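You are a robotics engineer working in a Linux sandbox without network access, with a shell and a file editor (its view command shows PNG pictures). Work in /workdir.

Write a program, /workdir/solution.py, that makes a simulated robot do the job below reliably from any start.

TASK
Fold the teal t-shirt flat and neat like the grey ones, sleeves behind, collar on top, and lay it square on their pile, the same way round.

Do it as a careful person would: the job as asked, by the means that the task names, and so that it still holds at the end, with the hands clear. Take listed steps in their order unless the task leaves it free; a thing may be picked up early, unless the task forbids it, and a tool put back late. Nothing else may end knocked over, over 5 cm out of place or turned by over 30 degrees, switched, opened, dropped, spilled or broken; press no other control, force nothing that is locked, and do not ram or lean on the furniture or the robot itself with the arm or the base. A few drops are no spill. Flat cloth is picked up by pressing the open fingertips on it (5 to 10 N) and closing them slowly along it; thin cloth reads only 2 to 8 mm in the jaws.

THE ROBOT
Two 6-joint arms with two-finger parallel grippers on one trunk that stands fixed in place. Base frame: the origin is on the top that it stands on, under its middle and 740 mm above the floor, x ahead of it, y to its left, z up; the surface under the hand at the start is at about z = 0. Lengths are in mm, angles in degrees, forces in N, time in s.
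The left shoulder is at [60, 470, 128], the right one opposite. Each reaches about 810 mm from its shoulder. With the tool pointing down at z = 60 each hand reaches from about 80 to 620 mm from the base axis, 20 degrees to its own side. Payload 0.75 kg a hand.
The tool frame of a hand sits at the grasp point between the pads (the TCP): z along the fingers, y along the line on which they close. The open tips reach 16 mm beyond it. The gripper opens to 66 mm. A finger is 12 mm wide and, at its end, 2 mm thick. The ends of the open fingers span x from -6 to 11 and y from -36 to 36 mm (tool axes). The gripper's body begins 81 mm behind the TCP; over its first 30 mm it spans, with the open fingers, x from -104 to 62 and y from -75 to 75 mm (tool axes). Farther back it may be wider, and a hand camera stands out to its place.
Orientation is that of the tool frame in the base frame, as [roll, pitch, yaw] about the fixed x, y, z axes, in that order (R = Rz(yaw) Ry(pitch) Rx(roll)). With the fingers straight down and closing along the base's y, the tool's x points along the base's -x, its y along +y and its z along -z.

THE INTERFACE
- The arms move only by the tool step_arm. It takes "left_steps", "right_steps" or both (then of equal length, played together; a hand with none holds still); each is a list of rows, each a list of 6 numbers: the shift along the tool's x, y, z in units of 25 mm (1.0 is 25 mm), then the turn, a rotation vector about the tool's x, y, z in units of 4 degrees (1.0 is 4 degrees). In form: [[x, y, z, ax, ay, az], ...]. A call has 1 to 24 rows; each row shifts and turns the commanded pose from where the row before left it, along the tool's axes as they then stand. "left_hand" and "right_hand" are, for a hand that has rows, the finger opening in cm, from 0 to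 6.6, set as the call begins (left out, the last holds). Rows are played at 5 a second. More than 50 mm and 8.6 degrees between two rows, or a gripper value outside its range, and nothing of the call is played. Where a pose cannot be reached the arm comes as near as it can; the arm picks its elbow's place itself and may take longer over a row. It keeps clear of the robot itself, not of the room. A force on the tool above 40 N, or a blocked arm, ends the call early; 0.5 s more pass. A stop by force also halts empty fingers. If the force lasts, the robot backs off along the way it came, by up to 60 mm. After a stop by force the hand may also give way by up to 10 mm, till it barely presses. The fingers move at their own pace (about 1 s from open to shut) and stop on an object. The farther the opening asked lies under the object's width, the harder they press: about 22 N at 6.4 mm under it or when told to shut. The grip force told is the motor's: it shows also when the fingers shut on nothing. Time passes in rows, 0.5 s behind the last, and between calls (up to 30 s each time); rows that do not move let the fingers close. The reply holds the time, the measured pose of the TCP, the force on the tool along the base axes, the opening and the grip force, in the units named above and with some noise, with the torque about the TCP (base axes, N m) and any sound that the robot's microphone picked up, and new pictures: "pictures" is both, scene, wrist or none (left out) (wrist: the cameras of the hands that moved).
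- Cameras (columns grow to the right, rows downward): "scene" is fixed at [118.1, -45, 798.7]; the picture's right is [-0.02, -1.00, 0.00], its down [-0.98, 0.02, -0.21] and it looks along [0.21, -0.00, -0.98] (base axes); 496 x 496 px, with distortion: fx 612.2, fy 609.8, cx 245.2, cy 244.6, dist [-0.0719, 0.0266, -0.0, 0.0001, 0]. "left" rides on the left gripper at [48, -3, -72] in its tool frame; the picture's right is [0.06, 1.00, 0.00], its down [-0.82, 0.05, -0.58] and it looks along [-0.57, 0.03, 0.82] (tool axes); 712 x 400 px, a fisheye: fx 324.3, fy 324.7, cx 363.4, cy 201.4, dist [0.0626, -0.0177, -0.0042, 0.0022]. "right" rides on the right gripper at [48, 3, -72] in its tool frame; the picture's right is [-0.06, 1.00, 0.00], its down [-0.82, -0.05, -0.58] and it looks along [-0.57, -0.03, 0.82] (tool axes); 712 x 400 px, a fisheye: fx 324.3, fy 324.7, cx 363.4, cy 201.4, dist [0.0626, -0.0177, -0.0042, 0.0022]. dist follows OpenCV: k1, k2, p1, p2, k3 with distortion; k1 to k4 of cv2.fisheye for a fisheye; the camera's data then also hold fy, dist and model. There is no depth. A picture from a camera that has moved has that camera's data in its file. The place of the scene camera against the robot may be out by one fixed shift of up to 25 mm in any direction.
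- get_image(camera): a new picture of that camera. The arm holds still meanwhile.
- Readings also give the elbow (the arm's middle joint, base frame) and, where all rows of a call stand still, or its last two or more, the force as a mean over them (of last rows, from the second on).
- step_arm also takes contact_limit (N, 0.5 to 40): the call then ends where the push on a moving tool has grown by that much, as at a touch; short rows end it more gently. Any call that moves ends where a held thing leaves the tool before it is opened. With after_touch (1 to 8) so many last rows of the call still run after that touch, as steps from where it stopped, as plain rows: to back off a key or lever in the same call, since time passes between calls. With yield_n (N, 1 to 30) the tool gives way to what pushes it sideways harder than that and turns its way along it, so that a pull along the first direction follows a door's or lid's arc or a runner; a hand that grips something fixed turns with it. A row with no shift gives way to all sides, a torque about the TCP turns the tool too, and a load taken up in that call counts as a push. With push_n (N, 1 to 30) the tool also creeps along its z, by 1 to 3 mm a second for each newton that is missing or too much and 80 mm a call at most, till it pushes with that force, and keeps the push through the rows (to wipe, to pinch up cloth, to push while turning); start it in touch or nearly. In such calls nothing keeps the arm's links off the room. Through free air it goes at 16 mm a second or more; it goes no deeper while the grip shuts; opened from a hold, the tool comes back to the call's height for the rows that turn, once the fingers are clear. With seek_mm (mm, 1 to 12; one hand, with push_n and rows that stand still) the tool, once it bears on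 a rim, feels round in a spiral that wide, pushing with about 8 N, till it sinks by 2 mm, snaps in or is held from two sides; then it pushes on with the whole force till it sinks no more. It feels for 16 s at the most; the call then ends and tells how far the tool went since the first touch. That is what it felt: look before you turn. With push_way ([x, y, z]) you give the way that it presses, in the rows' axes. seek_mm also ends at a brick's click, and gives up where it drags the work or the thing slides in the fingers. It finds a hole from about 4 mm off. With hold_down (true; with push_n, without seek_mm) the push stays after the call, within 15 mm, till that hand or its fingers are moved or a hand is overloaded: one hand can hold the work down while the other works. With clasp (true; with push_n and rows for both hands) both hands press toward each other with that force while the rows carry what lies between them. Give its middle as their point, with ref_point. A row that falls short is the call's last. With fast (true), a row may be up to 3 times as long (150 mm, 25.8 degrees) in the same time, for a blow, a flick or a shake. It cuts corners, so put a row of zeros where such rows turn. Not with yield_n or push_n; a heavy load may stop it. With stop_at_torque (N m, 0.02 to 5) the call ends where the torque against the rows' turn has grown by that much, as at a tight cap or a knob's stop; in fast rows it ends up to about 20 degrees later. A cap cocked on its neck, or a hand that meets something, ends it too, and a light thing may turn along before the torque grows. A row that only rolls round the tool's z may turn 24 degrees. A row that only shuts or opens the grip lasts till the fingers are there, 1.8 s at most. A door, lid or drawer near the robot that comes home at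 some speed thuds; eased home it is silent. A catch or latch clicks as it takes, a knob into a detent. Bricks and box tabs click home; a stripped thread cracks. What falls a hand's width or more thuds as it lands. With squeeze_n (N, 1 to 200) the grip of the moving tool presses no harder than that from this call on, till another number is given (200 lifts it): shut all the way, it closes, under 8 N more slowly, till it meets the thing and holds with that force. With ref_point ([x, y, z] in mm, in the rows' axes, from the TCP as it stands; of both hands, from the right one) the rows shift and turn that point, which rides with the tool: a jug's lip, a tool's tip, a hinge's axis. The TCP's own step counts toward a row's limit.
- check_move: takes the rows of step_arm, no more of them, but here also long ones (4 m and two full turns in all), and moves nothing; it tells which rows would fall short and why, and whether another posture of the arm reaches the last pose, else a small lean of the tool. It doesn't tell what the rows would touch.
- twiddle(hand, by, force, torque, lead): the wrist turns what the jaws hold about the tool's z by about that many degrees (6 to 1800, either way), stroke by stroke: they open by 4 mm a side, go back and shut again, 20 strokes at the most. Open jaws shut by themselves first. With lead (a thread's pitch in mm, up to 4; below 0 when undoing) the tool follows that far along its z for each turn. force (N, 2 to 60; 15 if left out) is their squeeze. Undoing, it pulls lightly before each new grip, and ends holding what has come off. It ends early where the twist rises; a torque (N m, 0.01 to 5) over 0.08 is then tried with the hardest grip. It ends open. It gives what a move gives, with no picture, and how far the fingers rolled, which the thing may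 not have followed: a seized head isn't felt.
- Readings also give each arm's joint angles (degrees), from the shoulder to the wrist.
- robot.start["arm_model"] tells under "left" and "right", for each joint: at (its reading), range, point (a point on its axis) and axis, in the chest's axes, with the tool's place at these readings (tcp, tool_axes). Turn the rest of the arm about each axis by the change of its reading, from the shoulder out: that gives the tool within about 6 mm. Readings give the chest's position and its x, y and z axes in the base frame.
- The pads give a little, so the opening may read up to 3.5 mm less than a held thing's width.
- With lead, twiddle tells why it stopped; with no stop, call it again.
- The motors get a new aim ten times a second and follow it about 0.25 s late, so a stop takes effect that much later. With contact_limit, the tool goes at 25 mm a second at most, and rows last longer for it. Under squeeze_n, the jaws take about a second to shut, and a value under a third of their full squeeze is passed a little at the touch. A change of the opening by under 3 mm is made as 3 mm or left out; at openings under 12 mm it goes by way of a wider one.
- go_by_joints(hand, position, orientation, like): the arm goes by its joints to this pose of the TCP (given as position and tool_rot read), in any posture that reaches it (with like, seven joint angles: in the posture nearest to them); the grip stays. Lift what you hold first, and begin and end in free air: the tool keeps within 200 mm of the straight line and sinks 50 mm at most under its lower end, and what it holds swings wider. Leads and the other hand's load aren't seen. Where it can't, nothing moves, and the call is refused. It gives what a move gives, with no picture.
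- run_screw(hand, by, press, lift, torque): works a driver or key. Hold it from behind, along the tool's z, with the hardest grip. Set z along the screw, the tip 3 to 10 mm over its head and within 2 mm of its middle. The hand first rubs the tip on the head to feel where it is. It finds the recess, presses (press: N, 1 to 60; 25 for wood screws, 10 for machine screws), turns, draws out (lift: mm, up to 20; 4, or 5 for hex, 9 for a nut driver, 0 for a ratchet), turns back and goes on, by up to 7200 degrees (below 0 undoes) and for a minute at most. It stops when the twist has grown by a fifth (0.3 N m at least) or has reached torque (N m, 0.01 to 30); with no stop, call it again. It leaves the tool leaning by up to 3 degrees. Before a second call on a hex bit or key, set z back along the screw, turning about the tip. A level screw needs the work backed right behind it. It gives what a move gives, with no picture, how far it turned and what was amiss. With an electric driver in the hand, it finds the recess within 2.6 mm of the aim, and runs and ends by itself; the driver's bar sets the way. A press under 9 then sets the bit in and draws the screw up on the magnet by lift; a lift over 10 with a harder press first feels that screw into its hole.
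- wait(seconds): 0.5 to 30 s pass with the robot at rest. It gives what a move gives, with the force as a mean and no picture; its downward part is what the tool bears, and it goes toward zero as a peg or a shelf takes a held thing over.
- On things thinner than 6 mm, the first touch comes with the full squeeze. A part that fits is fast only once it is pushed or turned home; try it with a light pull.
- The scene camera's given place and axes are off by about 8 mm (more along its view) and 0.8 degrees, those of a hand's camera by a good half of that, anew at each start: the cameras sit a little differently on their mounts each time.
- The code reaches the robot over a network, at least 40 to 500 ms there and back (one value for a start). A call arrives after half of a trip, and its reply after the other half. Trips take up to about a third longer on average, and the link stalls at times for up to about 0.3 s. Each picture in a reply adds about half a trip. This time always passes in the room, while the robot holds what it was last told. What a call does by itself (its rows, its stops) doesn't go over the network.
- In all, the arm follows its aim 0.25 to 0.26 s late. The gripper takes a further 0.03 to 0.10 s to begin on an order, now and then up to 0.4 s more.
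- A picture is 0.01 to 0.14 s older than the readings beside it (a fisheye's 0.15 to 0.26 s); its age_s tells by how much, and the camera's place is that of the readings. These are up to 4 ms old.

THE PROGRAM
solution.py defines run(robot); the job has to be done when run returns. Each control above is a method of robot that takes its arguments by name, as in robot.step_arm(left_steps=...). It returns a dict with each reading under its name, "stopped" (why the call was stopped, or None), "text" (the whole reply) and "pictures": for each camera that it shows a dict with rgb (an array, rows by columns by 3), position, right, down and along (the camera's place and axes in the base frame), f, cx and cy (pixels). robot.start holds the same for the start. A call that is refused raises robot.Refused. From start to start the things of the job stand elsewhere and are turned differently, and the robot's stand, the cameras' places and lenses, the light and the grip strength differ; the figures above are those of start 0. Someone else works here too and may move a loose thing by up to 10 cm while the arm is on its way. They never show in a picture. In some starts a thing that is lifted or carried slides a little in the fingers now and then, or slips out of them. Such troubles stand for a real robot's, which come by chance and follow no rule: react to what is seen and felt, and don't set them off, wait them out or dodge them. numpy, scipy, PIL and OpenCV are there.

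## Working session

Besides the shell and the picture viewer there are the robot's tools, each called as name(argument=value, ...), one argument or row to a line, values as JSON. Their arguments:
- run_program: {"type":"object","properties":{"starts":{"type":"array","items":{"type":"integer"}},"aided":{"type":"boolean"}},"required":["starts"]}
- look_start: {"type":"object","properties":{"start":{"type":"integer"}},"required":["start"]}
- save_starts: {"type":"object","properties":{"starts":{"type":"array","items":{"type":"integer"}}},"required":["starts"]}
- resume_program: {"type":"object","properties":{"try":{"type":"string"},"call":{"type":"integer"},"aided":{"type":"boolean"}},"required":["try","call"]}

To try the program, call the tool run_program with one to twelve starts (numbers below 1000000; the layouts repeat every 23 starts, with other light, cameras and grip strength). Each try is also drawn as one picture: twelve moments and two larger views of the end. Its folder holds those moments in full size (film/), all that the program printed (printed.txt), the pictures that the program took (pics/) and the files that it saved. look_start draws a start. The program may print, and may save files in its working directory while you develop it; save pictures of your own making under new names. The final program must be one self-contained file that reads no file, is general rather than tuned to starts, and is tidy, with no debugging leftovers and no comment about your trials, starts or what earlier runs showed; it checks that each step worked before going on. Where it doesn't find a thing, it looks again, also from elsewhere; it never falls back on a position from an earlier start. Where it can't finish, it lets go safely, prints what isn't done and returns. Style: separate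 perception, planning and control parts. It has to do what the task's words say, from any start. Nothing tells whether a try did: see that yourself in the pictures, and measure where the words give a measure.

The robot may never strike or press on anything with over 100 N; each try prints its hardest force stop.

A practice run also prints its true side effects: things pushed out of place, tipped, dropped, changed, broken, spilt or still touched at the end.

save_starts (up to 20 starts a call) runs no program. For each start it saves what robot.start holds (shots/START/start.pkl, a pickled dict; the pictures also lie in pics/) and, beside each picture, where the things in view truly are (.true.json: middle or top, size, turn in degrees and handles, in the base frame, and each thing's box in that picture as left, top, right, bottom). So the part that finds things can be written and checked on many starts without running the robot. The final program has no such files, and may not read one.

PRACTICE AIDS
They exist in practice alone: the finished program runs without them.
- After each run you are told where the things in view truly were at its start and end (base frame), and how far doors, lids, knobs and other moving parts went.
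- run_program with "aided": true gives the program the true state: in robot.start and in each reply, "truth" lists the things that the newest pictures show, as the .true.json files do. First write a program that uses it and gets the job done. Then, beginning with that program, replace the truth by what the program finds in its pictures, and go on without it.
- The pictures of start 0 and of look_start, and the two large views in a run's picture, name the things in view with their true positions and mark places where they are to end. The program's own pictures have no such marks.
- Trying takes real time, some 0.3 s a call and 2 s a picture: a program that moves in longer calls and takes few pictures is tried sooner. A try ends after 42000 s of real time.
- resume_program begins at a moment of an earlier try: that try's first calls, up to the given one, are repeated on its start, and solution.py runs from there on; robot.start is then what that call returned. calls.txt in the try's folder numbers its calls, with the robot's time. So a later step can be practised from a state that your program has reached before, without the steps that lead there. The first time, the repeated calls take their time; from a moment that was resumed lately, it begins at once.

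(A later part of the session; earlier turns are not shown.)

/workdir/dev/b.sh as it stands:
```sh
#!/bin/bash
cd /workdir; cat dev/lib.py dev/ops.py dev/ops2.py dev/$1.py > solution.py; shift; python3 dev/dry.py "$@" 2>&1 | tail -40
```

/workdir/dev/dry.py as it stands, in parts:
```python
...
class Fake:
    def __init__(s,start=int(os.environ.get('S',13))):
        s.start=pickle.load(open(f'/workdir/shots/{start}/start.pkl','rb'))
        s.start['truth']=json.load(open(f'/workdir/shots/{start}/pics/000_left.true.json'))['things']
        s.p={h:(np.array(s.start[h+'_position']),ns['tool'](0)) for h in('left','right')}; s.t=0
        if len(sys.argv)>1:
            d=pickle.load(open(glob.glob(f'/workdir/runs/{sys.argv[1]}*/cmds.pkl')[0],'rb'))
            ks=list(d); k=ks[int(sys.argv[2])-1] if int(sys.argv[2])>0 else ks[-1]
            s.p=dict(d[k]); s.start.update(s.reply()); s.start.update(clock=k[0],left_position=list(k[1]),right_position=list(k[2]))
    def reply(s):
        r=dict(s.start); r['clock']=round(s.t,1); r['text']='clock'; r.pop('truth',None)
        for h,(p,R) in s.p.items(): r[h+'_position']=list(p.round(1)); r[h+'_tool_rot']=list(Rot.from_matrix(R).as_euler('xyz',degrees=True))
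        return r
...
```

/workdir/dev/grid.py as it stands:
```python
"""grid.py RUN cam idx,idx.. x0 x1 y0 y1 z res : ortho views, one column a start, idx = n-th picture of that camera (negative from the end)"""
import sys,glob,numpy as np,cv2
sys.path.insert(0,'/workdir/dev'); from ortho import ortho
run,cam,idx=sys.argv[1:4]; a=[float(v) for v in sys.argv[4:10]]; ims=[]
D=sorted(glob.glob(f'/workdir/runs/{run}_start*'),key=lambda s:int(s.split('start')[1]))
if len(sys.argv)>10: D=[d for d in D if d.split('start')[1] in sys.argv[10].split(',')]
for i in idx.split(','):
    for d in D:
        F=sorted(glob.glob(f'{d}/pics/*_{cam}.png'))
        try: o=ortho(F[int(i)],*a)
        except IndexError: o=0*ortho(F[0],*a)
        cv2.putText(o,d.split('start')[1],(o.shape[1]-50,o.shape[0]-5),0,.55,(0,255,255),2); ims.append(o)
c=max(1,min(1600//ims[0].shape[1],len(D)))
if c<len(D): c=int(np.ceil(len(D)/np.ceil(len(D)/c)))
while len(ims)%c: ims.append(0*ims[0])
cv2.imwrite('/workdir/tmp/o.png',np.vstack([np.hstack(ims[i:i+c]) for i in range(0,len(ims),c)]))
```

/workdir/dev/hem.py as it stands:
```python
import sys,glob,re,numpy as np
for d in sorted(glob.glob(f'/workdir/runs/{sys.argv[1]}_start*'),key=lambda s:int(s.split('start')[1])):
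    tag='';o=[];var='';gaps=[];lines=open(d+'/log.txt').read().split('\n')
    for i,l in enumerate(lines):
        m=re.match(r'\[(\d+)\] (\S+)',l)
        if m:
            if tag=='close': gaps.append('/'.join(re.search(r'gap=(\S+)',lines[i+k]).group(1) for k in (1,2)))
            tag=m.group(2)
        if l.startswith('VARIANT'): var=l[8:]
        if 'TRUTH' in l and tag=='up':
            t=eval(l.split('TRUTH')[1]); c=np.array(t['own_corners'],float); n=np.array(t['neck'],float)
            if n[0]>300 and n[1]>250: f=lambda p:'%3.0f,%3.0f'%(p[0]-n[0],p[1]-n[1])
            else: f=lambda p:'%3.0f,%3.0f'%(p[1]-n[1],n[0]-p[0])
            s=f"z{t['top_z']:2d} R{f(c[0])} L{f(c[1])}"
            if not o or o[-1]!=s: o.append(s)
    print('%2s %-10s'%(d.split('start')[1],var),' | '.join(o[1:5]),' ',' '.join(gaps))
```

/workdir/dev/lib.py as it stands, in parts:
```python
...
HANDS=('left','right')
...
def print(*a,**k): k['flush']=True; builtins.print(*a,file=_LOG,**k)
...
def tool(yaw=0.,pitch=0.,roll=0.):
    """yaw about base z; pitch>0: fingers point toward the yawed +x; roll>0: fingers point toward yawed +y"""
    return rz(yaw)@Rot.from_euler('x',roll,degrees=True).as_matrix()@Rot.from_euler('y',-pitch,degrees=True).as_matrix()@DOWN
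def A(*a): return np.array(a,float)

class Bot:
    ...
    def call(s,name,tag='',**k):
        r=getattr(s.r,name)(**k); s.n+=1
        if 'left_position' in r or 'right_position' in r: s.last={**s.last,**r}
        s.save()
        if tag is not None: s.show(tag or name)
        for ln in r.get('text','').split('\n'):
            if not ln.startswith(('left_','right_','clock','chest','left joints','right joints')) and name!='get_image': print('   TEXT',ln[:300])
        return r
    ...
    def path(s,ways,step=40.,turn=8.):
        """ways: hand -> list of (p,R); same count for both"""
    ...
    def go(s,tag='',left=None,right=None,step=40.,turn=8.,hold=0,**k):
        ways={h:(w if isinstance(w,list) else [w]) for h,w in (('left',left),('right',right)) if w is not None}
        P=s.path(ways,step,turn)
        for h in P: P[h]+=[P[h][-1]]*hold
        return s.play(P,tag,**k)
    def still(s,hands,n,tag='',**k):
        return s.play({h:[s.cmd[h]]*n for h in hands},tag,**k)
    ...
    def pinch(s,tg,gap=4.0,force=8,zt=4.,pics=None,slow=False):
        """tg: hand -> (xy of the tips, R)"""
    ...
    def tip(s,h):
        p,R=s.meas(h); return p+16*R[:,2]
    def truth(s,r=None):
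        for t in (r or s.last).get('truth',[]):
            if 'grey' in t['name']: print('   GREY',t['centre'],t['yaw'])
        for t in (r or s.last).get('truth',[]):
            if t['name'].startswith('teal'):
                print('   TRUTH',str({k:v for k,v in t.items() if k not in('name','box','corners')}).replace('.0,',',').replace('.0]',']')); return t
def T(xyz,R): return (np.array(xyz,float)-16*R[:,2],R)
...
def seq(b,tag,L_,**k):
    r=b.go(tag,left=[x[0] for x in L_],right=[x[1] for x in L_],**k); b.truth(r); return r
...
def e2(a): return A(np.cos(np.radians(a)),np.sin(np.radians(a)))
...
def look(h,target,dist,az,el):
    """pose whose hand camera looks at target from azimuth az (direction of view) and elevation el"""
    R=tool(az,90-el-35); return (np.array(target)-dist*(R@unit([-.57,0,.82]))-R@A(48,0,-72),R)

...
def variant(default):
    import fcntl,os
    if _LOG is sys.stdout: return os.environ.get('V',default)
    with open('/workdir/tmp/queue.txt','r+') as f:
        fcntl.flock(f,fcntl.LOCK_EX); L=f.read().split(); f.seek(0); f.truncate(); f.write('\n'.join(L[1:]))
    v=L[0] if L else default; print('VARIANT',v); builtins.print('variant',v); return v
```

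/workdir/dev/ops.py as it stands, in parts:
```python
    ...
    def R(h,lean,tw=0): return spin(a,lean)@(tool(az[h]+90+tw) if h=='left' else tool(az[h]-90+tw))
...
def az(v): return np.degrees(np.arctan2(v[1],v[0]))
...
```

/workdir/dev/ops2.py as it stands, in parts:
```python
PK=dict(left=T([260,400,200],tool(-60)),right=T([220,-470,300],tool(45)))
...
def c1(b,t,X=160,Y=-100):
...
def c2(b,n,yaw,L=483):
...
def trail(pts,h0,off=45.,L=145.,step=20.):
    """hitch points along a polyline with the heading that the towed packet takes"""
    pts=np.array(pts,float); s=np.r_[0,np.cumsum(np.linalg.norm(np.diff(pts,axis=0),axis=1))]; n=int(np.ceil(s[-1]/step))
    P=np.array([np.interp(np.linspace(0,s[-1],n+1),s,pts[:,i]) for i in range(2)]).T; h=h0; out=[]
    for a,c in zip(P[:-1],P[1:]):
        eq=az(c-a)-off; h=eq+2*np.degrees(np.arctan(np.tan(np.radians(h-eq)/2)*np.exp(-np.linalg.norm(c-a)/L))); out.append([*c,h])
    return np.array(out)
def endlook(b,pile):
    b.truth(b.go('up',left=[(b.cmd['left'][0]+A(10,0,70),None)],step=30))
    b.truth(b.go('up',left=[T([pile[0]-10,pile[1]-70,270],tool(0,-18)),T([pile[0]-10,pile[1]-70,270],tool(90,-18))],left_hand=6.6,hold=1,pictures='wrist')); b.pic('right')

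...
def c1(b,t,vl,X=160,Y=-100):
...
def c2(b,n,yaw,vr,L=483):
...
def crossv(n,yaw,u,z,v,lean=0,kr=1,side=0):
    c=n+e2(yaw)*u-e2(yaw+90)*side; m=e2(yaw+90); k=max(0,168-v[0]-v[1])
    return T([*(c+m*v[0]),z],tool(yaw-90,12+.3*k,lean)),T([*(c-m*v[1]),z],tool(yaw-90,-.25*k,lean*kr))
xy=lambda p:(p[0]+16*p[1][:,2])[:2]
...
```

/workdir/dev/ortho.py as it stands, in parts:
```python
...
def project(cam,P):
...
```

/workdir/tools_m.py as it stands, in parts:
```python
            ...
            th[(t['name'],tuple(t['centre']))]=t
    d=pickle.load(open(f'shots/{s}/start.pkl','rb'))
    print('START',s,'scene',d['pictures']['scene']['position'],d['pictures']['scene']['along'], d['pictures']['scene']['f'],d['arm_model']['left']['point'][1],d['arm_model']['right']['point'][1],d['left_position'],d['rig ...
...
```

View /workdir/tmp/o.png

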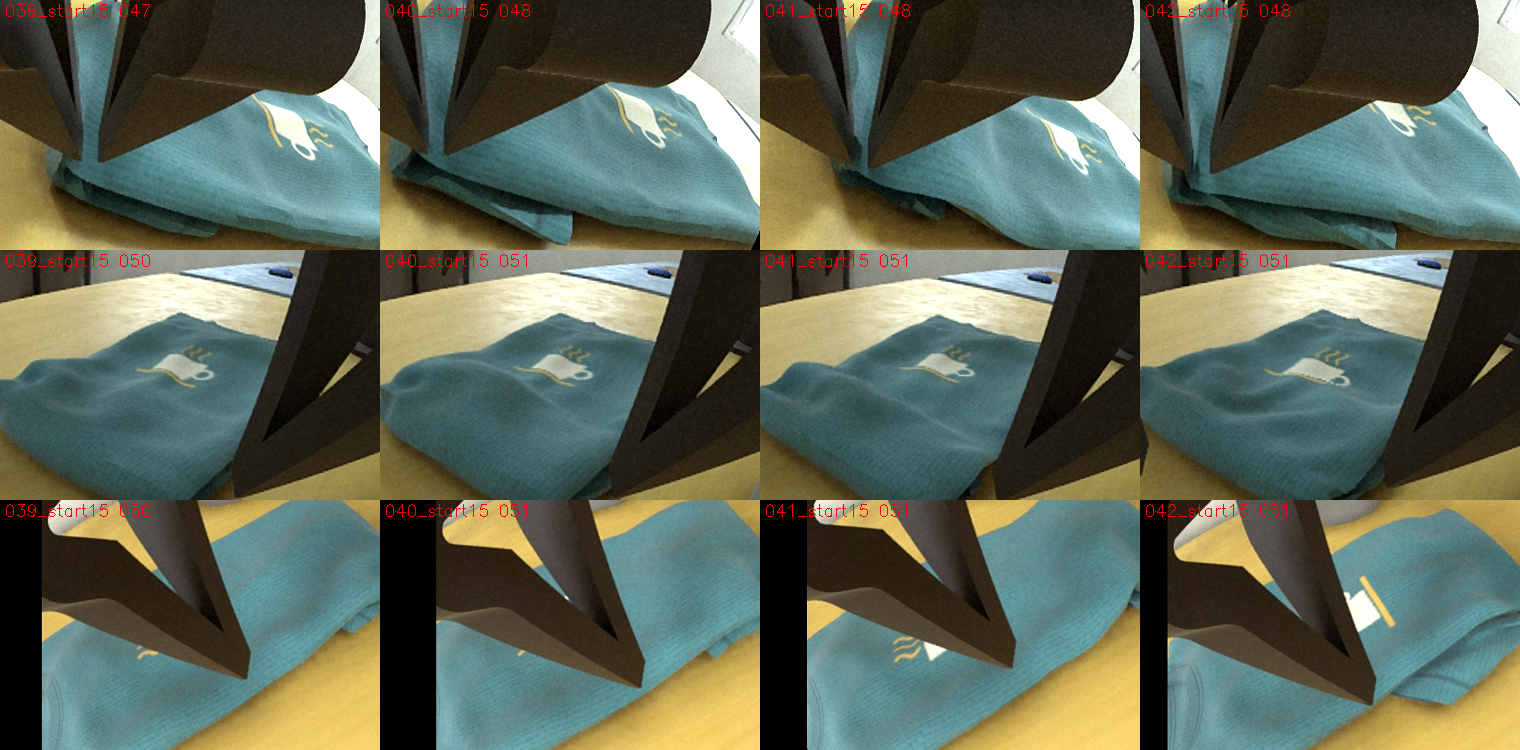

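```bash
cd /workdir; cat > dev/e27.py <<'EOF'
WAYS=dict(
 a=(372,[(-150,125,-35),(-135,98,-35),(-80,88,-30),(-25,62,-25),(12,14,-20)]),
 c=(400,[(-150,95,-40),(-140,68,-40),(-85,60,-35),(-40,40,-30),(-4,14,-25)]),
 e=(385,[(-155,110,-38),(-142,83,-38),(-87,74,-33),(-37,51,-28),(2,14,-22)]))
def tuck(b,n,yaw,v,u,way):
    P=lambda a,z,lean=0:crossv(n,yaw,u+a,z,v,lean)
    L_,R_=P(0,80)
    b.go('pre',left=L_,right=R_,step=48)
    b.pinch({'left':(xy(L_),L_[1]),'right':(xy(R_),R_[1])},zt=9)
    seq(b,'lift',[P(-20,45)],step=30)
    seq(b,'lay',[P(*way[0])],step=22,hold=1)
    seq(b,'lay',[P(*w) for w in way[1:]],step=18)
    b.still(HANDS,1,'open',left_hand=2.6,right_hand=2.6)
    return seq(b,'up',[P(way[-1][0]+20,70,-10),(PK['left'],PK['right'])],step=48,pictures='scene')
def half(b,n,yaw,v,side,u,ut):
    x=ut-u; R=x+6
    P=lambda a,z,lean=0:crossv(n,yaw,u+a,z,v,lean,0,side*np.clip(a/(2*x-60),0,1))
    L_,R_=P(0,80)
    b.go('pre',left=L_,right=R_,step=48)
    b.pinch({'left':(xy(L_),L_[1]),'right':(xy(R_),R_[1])},zt=9)
    seq(b,'lift',[P(4,45)],step=30)
    W=[P(x-R*e2(t)[0],10+min(R,140)*e2(t)[1],np.interp(t,[40,130],[0,-22])) for t in (40,65,90,115,140,160,175)]
    seq(b,'lay',W[:3],step=26,pictures='wrist'); seq(b,'lay',W[3:],step=24)
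    b.still(['right'],1,'open',right_hand=2.6)
    p,Q=b.cmd['right']; c=n+e2(yaw)*(u+2*x-120)
    r=b.go('up',right=[(p+A(0,-10,60),Q),look('right',[c[0]+60,c[1]-20,10],260,125,42)],step=48,right_hand=6.6,hold=1,pictures='both'); b.truth(r)
def carry(b,yaw,pile,z=70,hd=-1):
    g0=b.tip('left')[:2]; g1=A(*pile[:2])+A(112,88); nrm=e2(az(g1-g0)+90)
    P=min((trail([g0,(g0+g1)/2+w*nrm,g1],yaw,off=41) for w in range(-80,81,4)),key=lambda P:abs(P[-1,2]-hd)); n=len(P); print(P[::4].round())
    Z=np.interp(np.arange(n),[0,5,n-8,n-1],[35,z,z,62])
    way=[T([p[0],p[1],zz],tool(p[2]-90,0,-20)) for p,zz in zip(P,Z)]
    b.go('look',right=look('right',[380,330,30],480,80,38),right_hand=6.6)
    for i,j in ((0,n-12),(n-12,n-6),(n-6,n)):
        b.truth(b.go('tow',left=way[i:j],step=30)); b.truth(b.call('get_image',None,camera='right'))
    b.still(['left'],1,'open',left_hand=2.6); endlook(b,pile)
def run(robot):
    b=Bot(robot); k,z=variant('c,100').split(','); vl,vr,side=96,76,20; ut,way=WAYS[k]
    t0=b.truth(robot.start)
    r=b.go('look',left=[T([380,250,260],tool(0)),T([420,338,270],tool(90,-18))],hold=1,pictures='wrist')
    pile=([t['centre'] for t in r.get('truth',[]) if 'grey' in t['name'] and t['centre'][2]>20]+[[430,408,31]])[0]
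    t=b.truth(c1(b,t0,vl,Y=-108)) or {'neck':[265,-343,0],'own_corners':[[447,140,0]]}
    n=A(*t['neck'][:2]); h=A(*t['own_corners'][0][:2]); yaw=az(h-n)+np.degrees(np.arctan2(182,483))
    t=b.truth(c2(b,n,yaw,vr)) or t
    n=A(*t['neck'][:2]); yaw=az(np.mean(t['own_corners'][:2],0)[:2]-n)-np.degrees(np.arctan2(vl-vr,483)) if len(t['own_corners'])>1 else 90
    V=lambda u:[106+(w-106)*(u-32)/429-17 for w in (vl,vr)]
    t=b.truth(tuck(b,n,yaw,V(ut),ut,way)) or t
    n=n+e2(yaw)*((A(*t['neck'][:2])-n)@e2(yaw))
    half(b,n,yaw,V(240),side,240,ut)
    carry(b,yaw,pile,float(z))
EOF
dev/b.sh e27 | grep -E "DRY|Err|WARN|UNRE" | tail -17 | cut -c1-150; echo "a,78 c,78 e,78 a,100 c,100 e,100 a,78 c,78 e,78 a,100 c,100 e,100" > tmp/queue.txt
```

```text
DRY n=3  l j5 15 j6 85 j7 85..85 el 41 tilt 15 clear 110 pole 45 r j5 2 j6 72 j7 51..51 el 86 tilt 2 clear 126 pole 259
DRY n=2  l j5 15 j6 84 j7 85..85 el 42 tilt 15 clear 92 pole 47 r j5 2 j6 67 j7 51..51 el 87 tilt 2 clear 107 pole 258
DRY n=5  l j5 15 j6 82 j7 85..85 el 42 tilt 15 clear 92 pole 48 r j5 2 j6 65 j7 51..51 el 87 tilt 2 clear 107 pole 258
DRY n=6  l j5 15 j6 82 j7 85..85 el 42 tilt 15 clear 92 pole 48 r j5 2 j6 65 j7 51..51 el 87 tilt 2 clear 107 pole 258
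DRY n=2  l j5 15 j6 88 j7 84..85 el 41 tilt 15 clear 113 pole 46 r j5 2 j6 72 j7 51..51 el 85 tilt 2 clear 128 pole 258
DRY n=9  l j5 15 j6 90 j7 83..85 el 97 tilt 19 clear 153 pole 48 r j5 3 j6 95 j7 52..59 el 78 tilt 23 clear 168 pole 221
DRY n=12  l j5 13 j6 61 j7 75..84 el 150 tilt 26 clear 78 pole 84 r j5 5 j6 66 j7 60..62 el 52 tilt 50 clear 26 pole 183
DRY n=1  r j5 5 j6 32 j7 62..62 el 37 tilt 50 clear 26 pole 183
DRY n=19  r j5 30 j6 88 j7 -77..61 el 50 tilt 14 clear 53 pole 184
DRY n=6  r j5 13 j6 85 j7 -69..-21 el 52 tilt 29 clear 219 pole 211
DRY n=13  l j5 24 j6 85 j7 -54..49 el 148 tilt 20 clear 90 pole 201
DRY n=6  l j5 11 j6 95 j7 -78..-59 el 105 tilt 20 clear 172 pole 409
DRY n=6  l j5 3 j6 106 j7 -93..-82 el 79 tilt 20 clear 139 pole 409
DRY n=1  l j5 1 j6 106 j7 -93..-93 el 49 tilt 20 clear 139 pole 409
DRY n=3  l j5 1 j6 108 j7 -94..-93 el 52 tilt 8 clear 165 pole 409
DRY n=24  l j5 18 j6 118 j7 -84..103 el 76 tilt 18 clear 238 pole 402
DRY n=1  l j5 18 j6 98 j7 103..103 el 76 tilt 18 clear 342 pole 408
```

```bash
cd /workdir; sed -i 's/(40,65,90,115,140,160,175)/(40,65,90,115,140,158,170)/' dev/e27.py; dev/b.sh e27 | grep -E "Err|WARN|UNRE"; cat tmp/queue.txt
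```

```text
a,78 c,78 e,78 a,100 c,100 e,100 a,78 c,78 e,78 a,100 c,100 e,100
```

run_program(
  starts=[0,3,5,6,9,12,15,16,19,20,21,22],
  aided=true,
)

```text
start 0: the program crashed; ended at 107 s after 40 calls; force stops 0; side effects: teal tee is still touched; picture: runs/043_start0/film.png
truly, at the start (base frame, mm): teal t-shirt middle [317.0, -9.0, 2.0], its own corners (two of the hem, then the upper outer ends) [[592.0, -167.0, 2.0], [559.0, 196.0, 3.0], [166.0, 253.0, 3.0], [216.0, -294.0, 3.0]], the middle of its top edge [94.0, -29.0, 2.0], 100% lying open; folded grey t-shirt middle [430.0, 408.0, 31.0], turned 91.0 degrees; folded grey t-shirt middle [422.0, 403.0, 10.0], turned 89.0 degrees
truly, at the end (base frame, mm): teal t-shirt middle [251.0, -140.0, 14.0], its own corners (two of the hem, then the upper outer ends) [[278.0, -62.0, 6.0], [263.0, 95.0, 13.0], [328.0, -235.0, 1.0], [229.0, -266.0, 4.0]], the middle of its top edge [284.0, -328.0, 2.0], 38% lying open
variant e,78
Traceback (most recent call last):
  File "solution.py", line 442, in run
    half(b,n,yaw,V(240),side,240,ut)
    ~~~~^^^^^^^^^^^^^^^^^^^^^^^^^^^^
  File "solution.py", line 415, in half
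    seq(b,'lift',[P(4,45)],step=30)
    ~~~^^^^^^^^^^^^^^^^^^^^^^^^^^^^
  File "solution.py", line 155, in seq
    r=b.go(tag,left=[x[0] for x in L_],right=[x[1] for x in L_],**k); b.truth(r); return r
  File "solution.py", line 87, in go
    return s.play(P,tag,**k)
           ~~~~~~^^^^^^^^^^^
  File "solution.py", line 67, in play
    raise RuntimeError('call ended early')
RuntimeError: call ended early

start 3: the program ran to its end; ended at 146 s after 56 calls; force stops 0; side effects: none; picture: runs/043_start3/film.png
truly, at the start (base frame, mm): teal t-shirt middle [334.0, -75.0, 2.0], its own corners (two of the hem, then the upper outer ends) [[620.0, -213.0, 2.0], [561.0, 147.0, 3.0], [165.0, 176.0, 3.0], [253.0, -366.0, 3.0]], the middle of its top edge [113.0, -111.0, 2.0], 100% lying open; folded grey t-shirt middle [430.0, 408.0, 31.0], turned 91.0 degrees; folded grey t-shirt middle [422.0, 403.0, 10.0], turned 89.0 degrees
truly, at the end (base frame, mm): teal t-shirt middle [437.0, 389.0, 55.0], its own corners (two of the hem, then the upper outer ends) [[380.0, 341.0, 63.0], [354.0, 419.0, 53.0], [372.0, 361.0, 59.0], [375.0, 419.0, 60.0]], the middle of its top edge [321.0, 381.0, 31.0], 28% lying open; folded grey t-shirt middle [448.0, 423.0, 31.0], turned 91.0 degrees; folded grey t-shirt middle [427.0, 408.0, 10.0], turned 89.0 degrees
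variant c,100

start 5: the program ran to its end; ended at 142 s after 56 calls; force stops 0; side effects: none; picture: runs/043_start5/film.png
truly, at the start (base frame, mm): teal t-shirt middle [343.0, -106.0, 2.0], its own corners (two of the hem, then the upper outer ends) [[628.0, -247.0, 2.0], [572.0, 113.0, 3.0], [176.0, 145.0, 3.0], [260.0, -397.0, 3.0]], the middle of its top edge [122.0, -141.0, 2.0], 100% lying open; folded grey t-shirt middle [430.0, 358.0, 31.0], turned 91.0 degrees; folded grey t-shirt middle [422.0, 353.0, 10.0], turned 89.0 degrees
truly, at the end (base frame, mm): teal t-shirt middle [433.0, 370.0, 55.0], its own corners (two of the hem, then the upper outer ends) [[413.0, 357.0, 55.0], [341.0, 439.0, 58.0], [364.0, 343.0, 54.0], [385.0, 421.0, 55.0]], the middle of its top edge [313.0, 379.0, 32.0], 28% lying open; folded grey t-shirt middle [440.0, 365.0, 31.0], turned 90.0 degrees; folded grey t-shirt middle [423.0, 355.0, 10.0], turned 88.0 degrees
variant a,100

start 6: the program ran to its end; ended at 137 s after 56 calls; force stops 0; side effects: none; picture: runs/043_start6/film.png
truly, at the start (base frame, mm): teal t-shirt middle [291.0, -62.0, 2.0], its own corners (two of the hem, then the upper outer ends) [[597.0, -145.0, 2.0], [473.0, 198.0, 3.0], [78.0, 153.0, 3.0], [265.0, -363.0, 3.0]], the middle of its top edge [80.0, -138.0, 2.0], 100% lying open; folded grey t-shirt middle [430.0, 408.0, 31.0], turned 91.0 degrees; folded grey t-shirt middle [422.0, 403.0, 10.0], turned 89.0 degrees
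truly, at the end (base frame, mm): teal t-shirt middle [431.0, 402.0, 55.0], its own corners (two of the hem, then the upper outer ends) [[374.0, 381.0, 51.0], [337.0, 436.0, 52.0], [373.0, 369.0, 56.0], [373.0, 447.0, 57.0]], the middle of its top edge [307.0, 399.0, 32.0], 29% lying open; folded grey t-shirt middle [435.0, 412.0, 31.0], turned 91.0 degrees; folded grey t-shirt middle [422.0, 404.0, 10.0], turned 89.0 degrees
variant e,100

start 9: the program ran to its end; ended at 130 s after 56 calls; force stops 0; side effects: none; picture: runs/043_start9/film.png
truly, at the start (base frame, mm): teal t-shirt middle [307.0, -28.0, 2.0], its own corners (two of the hem, then the upper outer ends) [[571.0, -204.0, 2.0], [562.0, 161.0, 3.0], [173.0, 243.0, 3.0], [187.0, -306.0, 3.0]], the middle of its top edge [83.0, -34.0, 2.0], 100% lying open; folded grey t-shirt middle [430.0, 458.0, 31.0], turned 91.0 degrees; folded grey t-shirt middle [422.0, 453.0, 10.0], turned 89.0 degrees
truly, at the end (base frame, mm): teal t-shirt middle [430.0, 454.0, 54.0], its own corners (two of the hem, then the upper outer ends) [[350.0, 427.0, 50.0], [354.0, 464.0, 50.0], [362.0, 446.0, 50.0], [366.0, 497.0, 61.0]], the middle of its top edge [309.0, 460.0, 28.0], 30% lying open; folded grey t-shirt middle [438.0, 463.0, 31.0], turned 90.0 degrees; folded grey t-shirt middle [423.0, 454.0, 10.0], turned 88.0 degrees
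variant e,100

start 12: the program ran to its end; ended at 135 s after 56 calls; force stops 0; side effects: none; picture: runs/043_start12/film.png
truly, at the start (base frame, mm): teal t-shirt middle [334.0, -126.0, 2.0], its own corners (two of the hem, then the upper outer ends) [[613.0, -277.0, 2.0], [571.0, 85.0, 3.0], [177.0, 132.0, 3.0], [240.0, -413.0, 3.0]], the middle of its top edge [111.0, -152.0, 2.0], 100% lying open; folded grey t-shirt middle [430.0, 358.0, 31.0], turned 91.0 degrees; folded grey t-shirt middle [422.0, 353.0, 10.0], turned 89.0 degrees
truly, at the end (base frame, mm): teal t-shirt middle [420.0, 381.0, 57.0], its own corners (two of the hem, then the upper outer ends) [[340.0, 343.0, 38.0], [371.0, 401.0, 56.0], [365.0, 373.0, 54.0], [378.0, 431.0, 61.0]], the middle of its top edge [320.0, 402.0, 14.0], 25% lying open; folded grey t-shirt middle [466.0, 377.0, 31.0], turned 96.0 degrees; folded grey t-shirt middle [440.0, 363.0, 10.0], turned 89.0 degrees
variant c,78

start 15: the program crashed; ended at 84 s after 29 calls; force stops 0; side effects: teal tee is still touched; picture: runs/043_start15/film.png
truly, at the start (base frame, mm): teal t-shirt middle [295.0, -73.0, 2.0], its own corners (two of the hem, then the upper outer ends) [[590.0, -190.0, 2.0], [506.0, 164.0, 3.0], [108.0, 164.0, 3.0], [235.0, -369.0, 3.0]], the middle of its top edge [77.0, -125.0, 2.0], 100% lying open; folded grey t-shirt middle [430.0, 408.0, 31.0], turned 91.0 degrees; folded grey t-shirt middle [422.0, 403.0, 10.0], turned 89.0 degrees
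truly, at the end (base frame, mm): teal t-shirt middle [248.0, -125.0, 9.0], its own corners (two of the hem, then the upper outer ends) [[245.0, 111.0, 3.0], [220.0, 119.0, 2.0], [296.0, -227.0, 1.0], [208.0, -262.0, 5.0]], the middle of its top edge [269.0, -334.0, 2.0], 46% lying open; folded grey t-shirt middle [422.0, 403.0, 10.0], turned 89.0 degrees; folded grey t-shirt middle [430.0, 408.0, 31.0], turned 91.0 degrees
variant a,78
Traceback (most recent call last):
  File "solution.py", line 440, in run
    t=b.truth(tuck(b,n,yaw,V(ut),ut,way)) or t
              ~~~~^^^^^^^^^^^^^^^^^^^^^^
  File "solution.py", line 404, in tuck
    seq(b,'lift',[P(-20,45)],step=30)
    ~~~^^^^^^^^^^^^^^^^^^^^^^^^^^^^^^
  File "solution.py", line 155, in seq
    r=b.go(tag,left=[x[0] for x in L_],right=[x[1] for x in L_],**k); b.truth(r); return r
  File "solution.py", line 87, in go
    return s.play(P,tag,**k)
           ~~~~~~^^^^^^^^^^^
  File "solution.py", line 67, in play
    raise RuntimeError('call ended early')
RuntimeError: call ended early

start 16: the program ran to its end; ended at 136 s after 56 calls; force stops 0; side effects: none; picture: runs/043_start16/film.png
truly, at the start (base frame, mm): teal t-shirt middle [336.0, -10.0, 2.0], its own corners (two of the hem, then the upper outer ends) [[602.0, -184.0, 2.0], [589.0, 180.0, 3.0], [200.0, 260.0, 3.0], [218.0, -289.0, 3.0]], the middle of its top edge [112.0, -18.0, 2.0], 100% lying open; folded grey t-shirt middle [430.0, 458.0, 31.0], turned 91.0 degrees; folded grey t-shirt middle [422.0, 453.0, 10.0], turned 89.0 degrees
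truly, at the end (base frame, mm): teal t-shirt middle [430.0, 454.0, 54.0], its own corners (two of the hem, then the upper outer ends) [[376.0, 434.0, 55.0], [358.0, 522.0, 56.0], [361.0, 455.0, 47.0], [355.0, 463.0, 47.0]], the middle of its top edge [312.0, 457.0, 33.0], 31% lying open; folded grey t-shirt middle [423.0, 455.0, 10.0], turned 88.0 degrees
variant c,100

start 19: the program ran to its end; ended at 133 s after 56 calls; force stops 0; side effects: none; picture: runs/043_start19/film.png
truly, at the start (base frame, mm): teal t-shirt middle [287.0, 52.0, 2.0], its own corners (two of the hem, then the upper outer ends) [[572.0, -88.0, 2.0], [515.0, 273.0, 3.0], [119.0, 302.0, 3.0], [205.0, -239.0, 3.0]], the middle of its top edge [66.0, 16.0, 2.0], 100% lying open; folded grey t-shirt middle [430.0, 508.0, 31.0], turned 91.0 degrees; folded grey t-shirt middle [422.0, 503.0, 10.0], turned 89.0 degrees
truly, at the end (base frame, mm): teal t-shirt middle [443.0, 488.0, 55.0], its own corners (two of the hem, then the upper outer ends) [[387.0, 480.0, 53.0], [333.0, 529.0, 52.0], [401.0, 431.0, 55.0], [382.0, 501.0, 64.0]], the middle of its top edge [318.0, 459.0, 35.0], 28% lying open; folded grey t-shirt middle [439.0, 516.0, 31.0], turned 92.0 degrees; folded grey t-shirt middle [424.0, 505.0, 10.0], turned 89.0 degrees
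variant a,78

start 20: the program ran to its end; ended at 157 s after 56 calls; force stops 0; side effects: none; picture: runs/043_start20/film.png
truly, at the start (base frame, mm): teal t-shirt middle [310.0, -43.0, 2.0], its own corners (two of the hem, then the upper outer ends) [[591.0, -191.0, 2.0], [544.0, 171.0, 3.0], [149.0, 213.0, 3.0], [220.0, -332.0, 3.0]], the middle of its top edge [88.0, -72.0, 2.0], 100% lying open; folded grey t-shirt middle [380.0, 408.0, 31.0], turned 91.0 degrees; folded grey t-shirt middle [372.0, 403.0, 10.0], turned 89.0 degrees
truly, at the end (base frame, mm): teal t-shirt middle [381.0, 428.0, 62.0], its own corners (two of the hem, then the upper outer ends) [[352.0, 455.0, 57.0], [345.0, 435.0, 55.0], [330.0, 381.0, 60.0], [326.0, 444.0, 66.0]], the middle of its top edge [258.0, 432.0, 26.0], 26% lying open; folded grey t-shirt middle [394.0, 416.0, 31.0], turned 86.0 degrees; folded grey t-shirt middle [375.0, 407.0, 10.0], turned 87.0 degrees
variant a,100

start 21: the program ran to its end; ended at 125 s after 56 calls; force stops 0; side effects: none; picture: runs/043_start21/film.png
truly, at the start (base frame, mm): teal t-shirt middle [294.0, -77.0, 2.0], its own corners (two of the hem, then the upper outer ends) [[601.0, -155.0, 2.0], [471.0, 186.0, 3.0], [77.0, 134.0, 3.0], [273.0, -379.0, 3.0]], the middle of its top edge [84.0, -157.0, 2.0], 100% lying open; folded grey t-shirt middle [430.0, 408.0, 31.0], turned 91.0 degrees; folded grey t-shirt middle [422.0, 403.0, 10.0], turned 89.0 degrees
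truly, at the end (base frame, mm): teal t-shirt middle [442.0, 403.0, 54.0], its own corners (two of the hem, then the upper outer ends) [[350.0, 352.0, 48.0], [387.0, 425.0, 63.0], [394.0, 379.0, 47.0], [397.0, 450.0, 61.0]], the middle of its top edge [315.0, 421.0, 50.0], 30% lying open; folded grey t-shirt middle [431.0, 408.0, 31.0], turned 91.0 degrees; folded grey t-shirt middle [422.0, 403.0, 10.0], turned 89.0 degrees
variant e,78

start 22: the program ran to its end; ended at 159 s after 56 calls; force stops 0; side effects: none; picture: runs/043_start22/film.png
truly, at the start (base frame, mm): teal t-shirt middle [294.0, 77.0, 2.0], its own corners (two of the hem, then the upper outer ends) [[582.0, -57.0, 2.0], [518.0, 302.0, 3.0], [121.0, 325.0, 3.0], [217.0, -215.0, 3.0]], the middle of its top edge [74.0, 38.0, 2.0], 100% lying open; folded grey t-shirt middle [430.0, 508.0, 31.0], turned 91.0 degrees; folded grey t-shirt middle [422.0, 503.0, 10.0], turned 89.0 degrees
truly, at the end (base frame, mm): teal t-shirt middle [435.0, 483.0, 51.0], its own corners (two of the hem, then the upper outer ends) [[356.0, 393.0, 41.0], [388.0, 509.0, 57.0], [389.0, 476.0, 46.0], [348.0, 497.0, 48.0]], the middle of its top edge [306.0, 487.0, 36.0], 31% lying open; folded grey t-shirt middle [422.0, 503.0, 10.0], turned 89.0 degrees
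variant c,78
```

```bash
cd /workdir; python3 dev/hem.py 043; for s in 0 15; do tail -14 runs/043_start$s/log.txt | cut -c1-220; done; python3 dev/grid.py 043 left -1 250 610 230 660 62 1.5; cp tmp/o.png tmp/a.png; python3 dev/side.py 043 right -1 p 95
```

```text
 0 e,78       z38 R449, 67 L463, 38 | z44 R280,-11 L436,  4   4.4/3.1 2.5/3.4 0.0/4.0 0.2/3.8
 3 c,100      z25 R461, 27 L471, 62 | z39 R330,-22 L304, 77 | z55 R 82,-23 L 60, 68 | z79 R 59,-40 L 33, 38   3.3/4.3 4.3/4.0 4.3/3.0 4.3/2.6
 5 a,100      z27 R471, 12 L453, 44 | z32 R274,  6 L252, 83 | z59 R124,  2 L 60, 86 | z76 R100,-22 L 28, 60   3.1/3.5 3.9/4.2 2.6/4.5 3.8/6.6
 6 e,100      z23 R463, 40 L468, 51 | z34 R288,  8 L303, 72 | z52 R102, 11 L 68, 83 | z83 R 67,-18 L 30, 37   3.6/3.6 3.8/3.8 3.8/4.1 1.9/6.7
 9 e,100      z23 R459, 50 L467, 66 | z38 R289, 15 L287, 62 | z54 R 75,  8 L 77, 55 | z77 R 41,-33 L 45,  4   3.9/3.6 4.2/3.6 3.6/3.9 3.3/3.6
12 c,78       z27 R469, 39 L468, 74 | z35 R360,  3 L317, 70 | z55 R 68,-18 L 72, 48 | z96 R 20,-59 L 51, -1   3.8/4.0 4.2/3.6 6.5/3.6 4.3/3.5
15 a,78       z27 R465, 51 L471, 57   3.9/4.2 3.4/3.4 0.0/3.4
16 c,100      z23 R466, 28 L467, 56 | z41 R314, 23 L326, 83 | z54 R104, 21 L 67, 91 | z78 R 64,-23 L 46, 65   3.8/3.9 3.8/4.3 2.9/6.4 3.5/6.6
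19 a,78       z41 R445, 55 L464, 50 | z43 R334, 48 L308,114 | z57 R 99, 40 L 61,104 | z86 R 69, 21 L 15, 70   3.0/3.8 2.4/4.1 3.0/2.7 3.0/3.2
20 a,100      z41 R458,  8 L450, -8 | z39 R281, 25 L296,  5 | z61 R102, 31 L101, 13 | z96 R 23,-94 L  3,-87   2.4/3.8 2.4/4.1 3.5/3.0 3.5/3.0
21 e,78       z22 R465, 51 L468, 72 | z34 R317,  7 L317, 61 | z57 R 80,-20 L 96, 29 | z81 R 35,-69 L 72,  4   3.8/3.8 3.2/3.2 3.8/3.5 4.1/3.5
22 c,78       z29 R457, 62 L463, 74 | z38 R369,-10 L344, 86 | z60 R 74,-29 L 87, 69 | z75 R 50,-94 L 82, 22   3.8/1.7 3.8/3.8 4.7/3.4 3.5/4.1
    r tip=[317. -98.  33.] e=[ 2. -1. 12.] r=[-0.5  0.3  0.1] w=476 F=[1. 0. 2.] gap=39.7 gf=0.1
[37] settle t=96.5 rt=1345 stop=None
    l tip=[ 158. -110.   16.] e=[ 1. -2.  2.] r=[ 0.4 -0.1 -0.4] w=593 F=[-0.  1.  2.] gap=39.9 gf=0.0
    r tip=[315. -98.  14.] e=[-0. -1.  0.] r=[-0.5  0.3  0.2] w=470 F=[0. 0. 2.] gap=39.7 gf=0.1
[38] press t=98.2 rt=1380 stop=None
    l tip=[ 162. -111.    2.] e=[  5.  -2. -12.] r=[ 0.2 -0.1 -0.7] w=590 F=[-1. -5. 11.] gap=40.3 gf=0.2
    r tip=[315. -97.   1.] e=[  0.   0. -13.] r=[-0.1  0.1  0.2] w=467 F=[-1.  0.  8.] gap=39.5 gf=0.1
[39] close t=104.8 rt=1635 stop=None
    l tip=[ 162. -110.    1.] e=[  5.  -1. -13.] r=[ 0.6  0.  -0.8] w=591 F=[-0.  0.  4.] gap=0.6 gf=1.4
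    r tip=[315. -95.   1.] e=[ -0.   2. -13.] r=[ 0.2 -0.2  0.2] w=466 F=[ 1.  1. 10.] gap=3.8 gf=22.2
[40] lift t=106.6 rt=1694 stop=stopped in row 2 (left hand): the held thing left the tool; the commanded pose is now the measured one
    l tip=[ 154. -103.   39.] e=[-3.  1. -6.] r=[ 2.   0.2 -0.5] w=590 F=[-1. -0.  0.] gap=0.2 gf=0.1
    r tip=[ 309. -101.   38.] e=[-5. -8. -7.] r=[-1.8  1.4  0.2] w=476 F=[-1. -1. -0.] gap=3.8 gf=22.2
   TEXT stopped in row 2 (left hand): the held thing left the tool; the commanded pose is now the measured one
    r tip=[291.  25.  27.] e=[-7. -2.  6.] r=[-0.5  0.2  0.2] w=570 F=[0. 0. 0.] gap=40.3 gf=0.0
[26] settle t=73.8 rt=914 stop=None
    l tip=[151.  20.   9.] e=[-1.  3. -5.] r=[ 1.  -0.  -0.6] w=466 F=[0. 4. 0.] gap=40.3 gf=0.0
    r tip=[296.  25.  10.] e=[-2. -3. -4.] r=[-1.2  0.7  0.3] w=572 F=[-3. -6. -0.] gap=40.3 gf=0.1
[27] press t=75.6 rt=973 stop=None
    l tip=[153.  16.   4.] e=[  1.  -1. -10.] r=[ 0.2 -0.1 -0.8] w=466 F=[-2.  6. 10.] gap=39.2 gf=0.0
    r tip=[298.  29.   4.] e=[  1.   2. -10.] r=[-0.   0.1  0.3] w=571 F=[ 1.  1. 14.] gap=40.0 gf=0.1
[28] close t=82.5 rt=1248 stop=None
    l tip=[154.  14.   4.] e=[  2.  -3. -11.] r=[-0.3 -0.2 -0.9] w=467 F=[-1.  2. 10.] gap=2.8 gf=3.7
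    r tip=[298.  30.   4.] e=[  0.   3. -10.] r=[ 0.5 -0.1  0.2] w=570 F=[ 1.  3. 13.] gap=3.6 gf=32.6
[29] lift t=84.2 rt=1311 stop=stopped in row 2 (left hand): the held thing left the tool; the commanded pose is now the measured one
    l tip=[154.   4.  38.] e=[ 0.  7. -7.] r=[1.7 0.1 0.1] w=491 F=[-1. -3.  1.] gap=0.0 gf=26.0
    r tip=[299.   5.  32.] e=[  0.  -2. -13.] r=[-1.4  0.9  0.3] w=562 F=[2. 3. 1.] gap=3.4 gf=33.3
   TEXT stopped in row 2 (left hand): the held thing left the tool; the commanded pose is now the measured one
```

View /workdir/tmp/a.png

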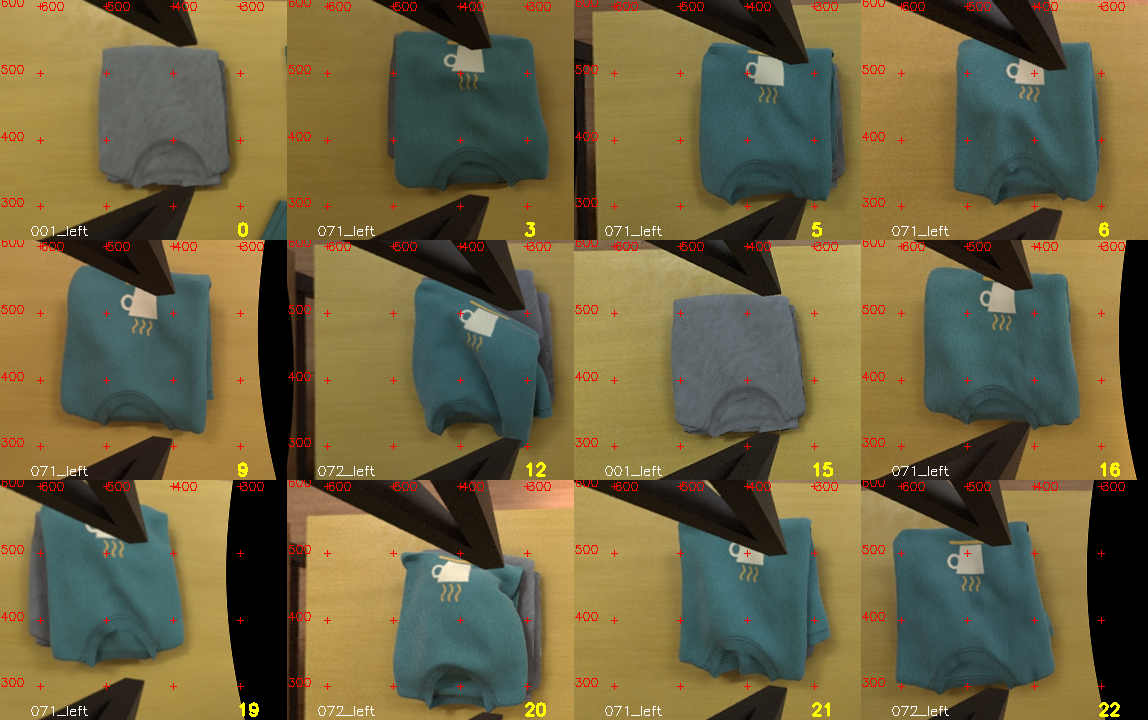

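View /workdir/tmp/o.png

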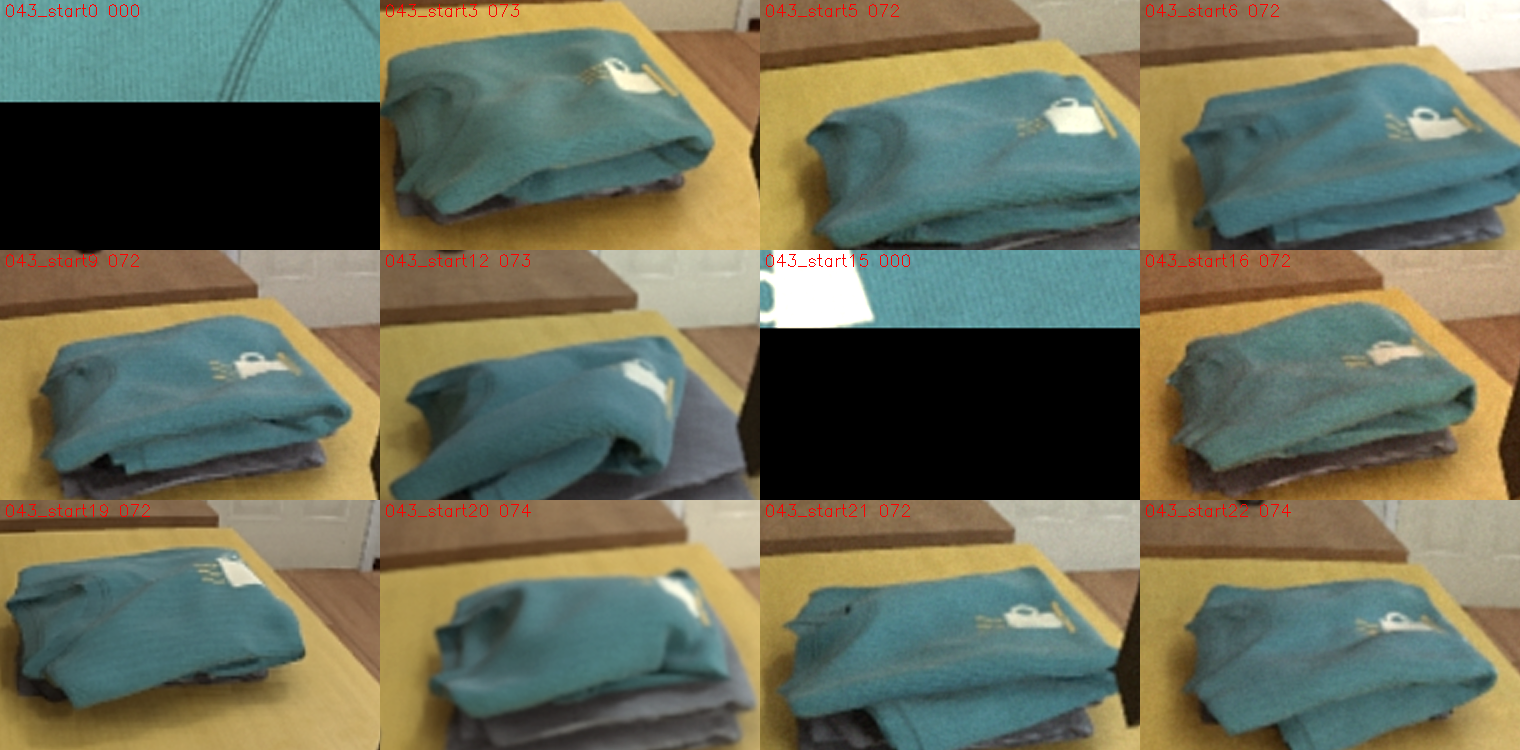

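```bash
cd /workdir; cat > tmp/fm.py <<'EOF'
import pickle,numpy as np,cv2,sys
sys.path.insert(0,'dev'); from ortho import project
from scipy.spatial.transform import Rotation as Rot
acc={'left':[], 'right':[]}
for s in range(26):
    st=pickle.load(open(f'shots/{s}/start.pkl','rb'))
    for h in acc:
        c=st['pictures'][h]; im=c['rgb'].astype(float); R=Rot.from_euler('xyz',st[h+'_tool_rot'],degrees=True).as_matrix(); p=np.array(st[h+'_position'])
        loc=R.T@(np.array(c['position'])-p)
        u,v=project(c,p+np.array([[0,-33,16],[0,33,16],[-6,-33,16],[-6,33,16]])@R.T)
        if s<8: print(s,h,im.shape,loc.round(1),(R.T@np.array(c['along'])).round(3),round(c['f']),round(c['cx']),round(c['cy']),u.round(),v.round())
        acc[h].append(im)
print(st['pictures']['left'].keys(),st['pictures']['scene']['model'])
o=[]
for h in acc:
    a=np.array(acc[h]); g=a.mean(3); g=g/np.percentile(g,90,axis=(1,2))[:,None,None]
    o.append(np.hstack([np.median(a,0),np.repeat((255*np.clip(np.percentile(g,8,axis=0),0,1))[...,None],3,2)]))
o=np.vstack(o).astype('u1')[:,:,::-1].copy()
for x in range(0,712,50):
    for y in range(0,400,50):
        for dy in (0,400): cv2.circle(o,(x+712,y+dy),1,(0,0,255),-1)
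cv2.imwrite('tmp/o.png',o)
EOF
python3 tmp/fm.py
```

```text
0 left (400, 712, 3) [ 47.1  -3.6 -71.2] [-0.575  0.034  0.818] 324 363 201 [260. 470. 262. 466.] [159. 170. 176. 186.]
0 right (400, 712, 3) [ 46.8   3.9 -71.8] [-0.574 -0.034  0.818] 324 363 201 [256. 466. 261. 464.] [168. 157. 184. 174.]
1 left (400, 712, 3) [ 44.3  -3.4 -67.6] [-0.574  0.035  0.818] 324 363 201 [255. 474. 257. 470.] [156. 168. 174. 185.]
1 right (400, 712, 3) [ 46.8   3.7 -72. ] [-0.575 -0.034  0.818] 324 363 201 [257. 466. 261. 464.] [168. 157. 184. 174.]
2 left (400, 712, 3) [ 46.9  -3.4 -71.3] [-0.573  0.035  0.819] 324 363 201 [259. 469. 261. 465.] [159. 170. 175. 186.]
2 right (400, 712, 3) [ 46.7   3.5 -72.1] [-0.573 -0.033  0.819] 324 363 201 [257. 466. 262. 464.] [168. 157. 184. 174.]
3 left (400, 712, 3) [ 47.1  -3.7 -71.5] [-0.575  0.034  0.818] 324 363 201 [260. 470. 262. 466.] [159. 170. 175. 186.]
3 right (400, 712, 3) [ 47.    3.5 -71.7] [-0.575 -0.034  0.818] 324 363 201 [258. 467. 262. 465.] [169. 158. 185. 174.]
4 left (400, 712, 3) [ 47.1  -3.6 -71.5] [-0.572  0.033  0.82 ] 324 363 201 [261. 470. 263. 466.] [159. 171. 176. 187.]
4 right (400, 712, 3) [ 46.6   3.7 -71.9] [-0.574 -0.034  0.818] 324 363 201 [257. 466. 261. 464.] [168. 157. 184. 174.]
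5 left (400, 712, 3) [ 47.   -3.7 -71.4] [-0.575  0.035  0.817] 324 363 201 [260. 470. 262. 466.] [158. 169. 175. 185.]
5 right (400, 712, 3) [ 47.    4.  -71.8] [-0.576 -0.033  0.817] 324 363 201 [256. 465. 260. 463.] [169. 157. 185. 174.]
6 left (400, 712, 3) [ 47.1  -3.6 -71.6] [-0.573  0.035  0.819] 324 363 201 [260. 469. 262. 465.] [159. 170. 176. 186.]
6 right (400, 712, 3) [ 46.9   3.8 -71.9] [-0.573 -0.034  0.819] 324 363 201 [257. 466. 261. 464.] [169. 158. 185. 174.]
7 left (400, 712, 3) [ 47.   -3.5 -71.6] [-0.575  0.033  0.818] 324 363 201 [260. 469. 262. 465.] [158. 169. 175. 185.]
7 right (400, 712, 3) [ 46.9   3.6 -71.9] [-0.575 -0.035  0.818] 324 363 201 [258. 467. 262. 465.] [168. 157. 184. 174.]
dict_keys(['position', 'right', 'down', 'along', 'f', 'cx', 'cy', 'fy', 'dist', 'model', 'age_s', 'rgb']) radial
```

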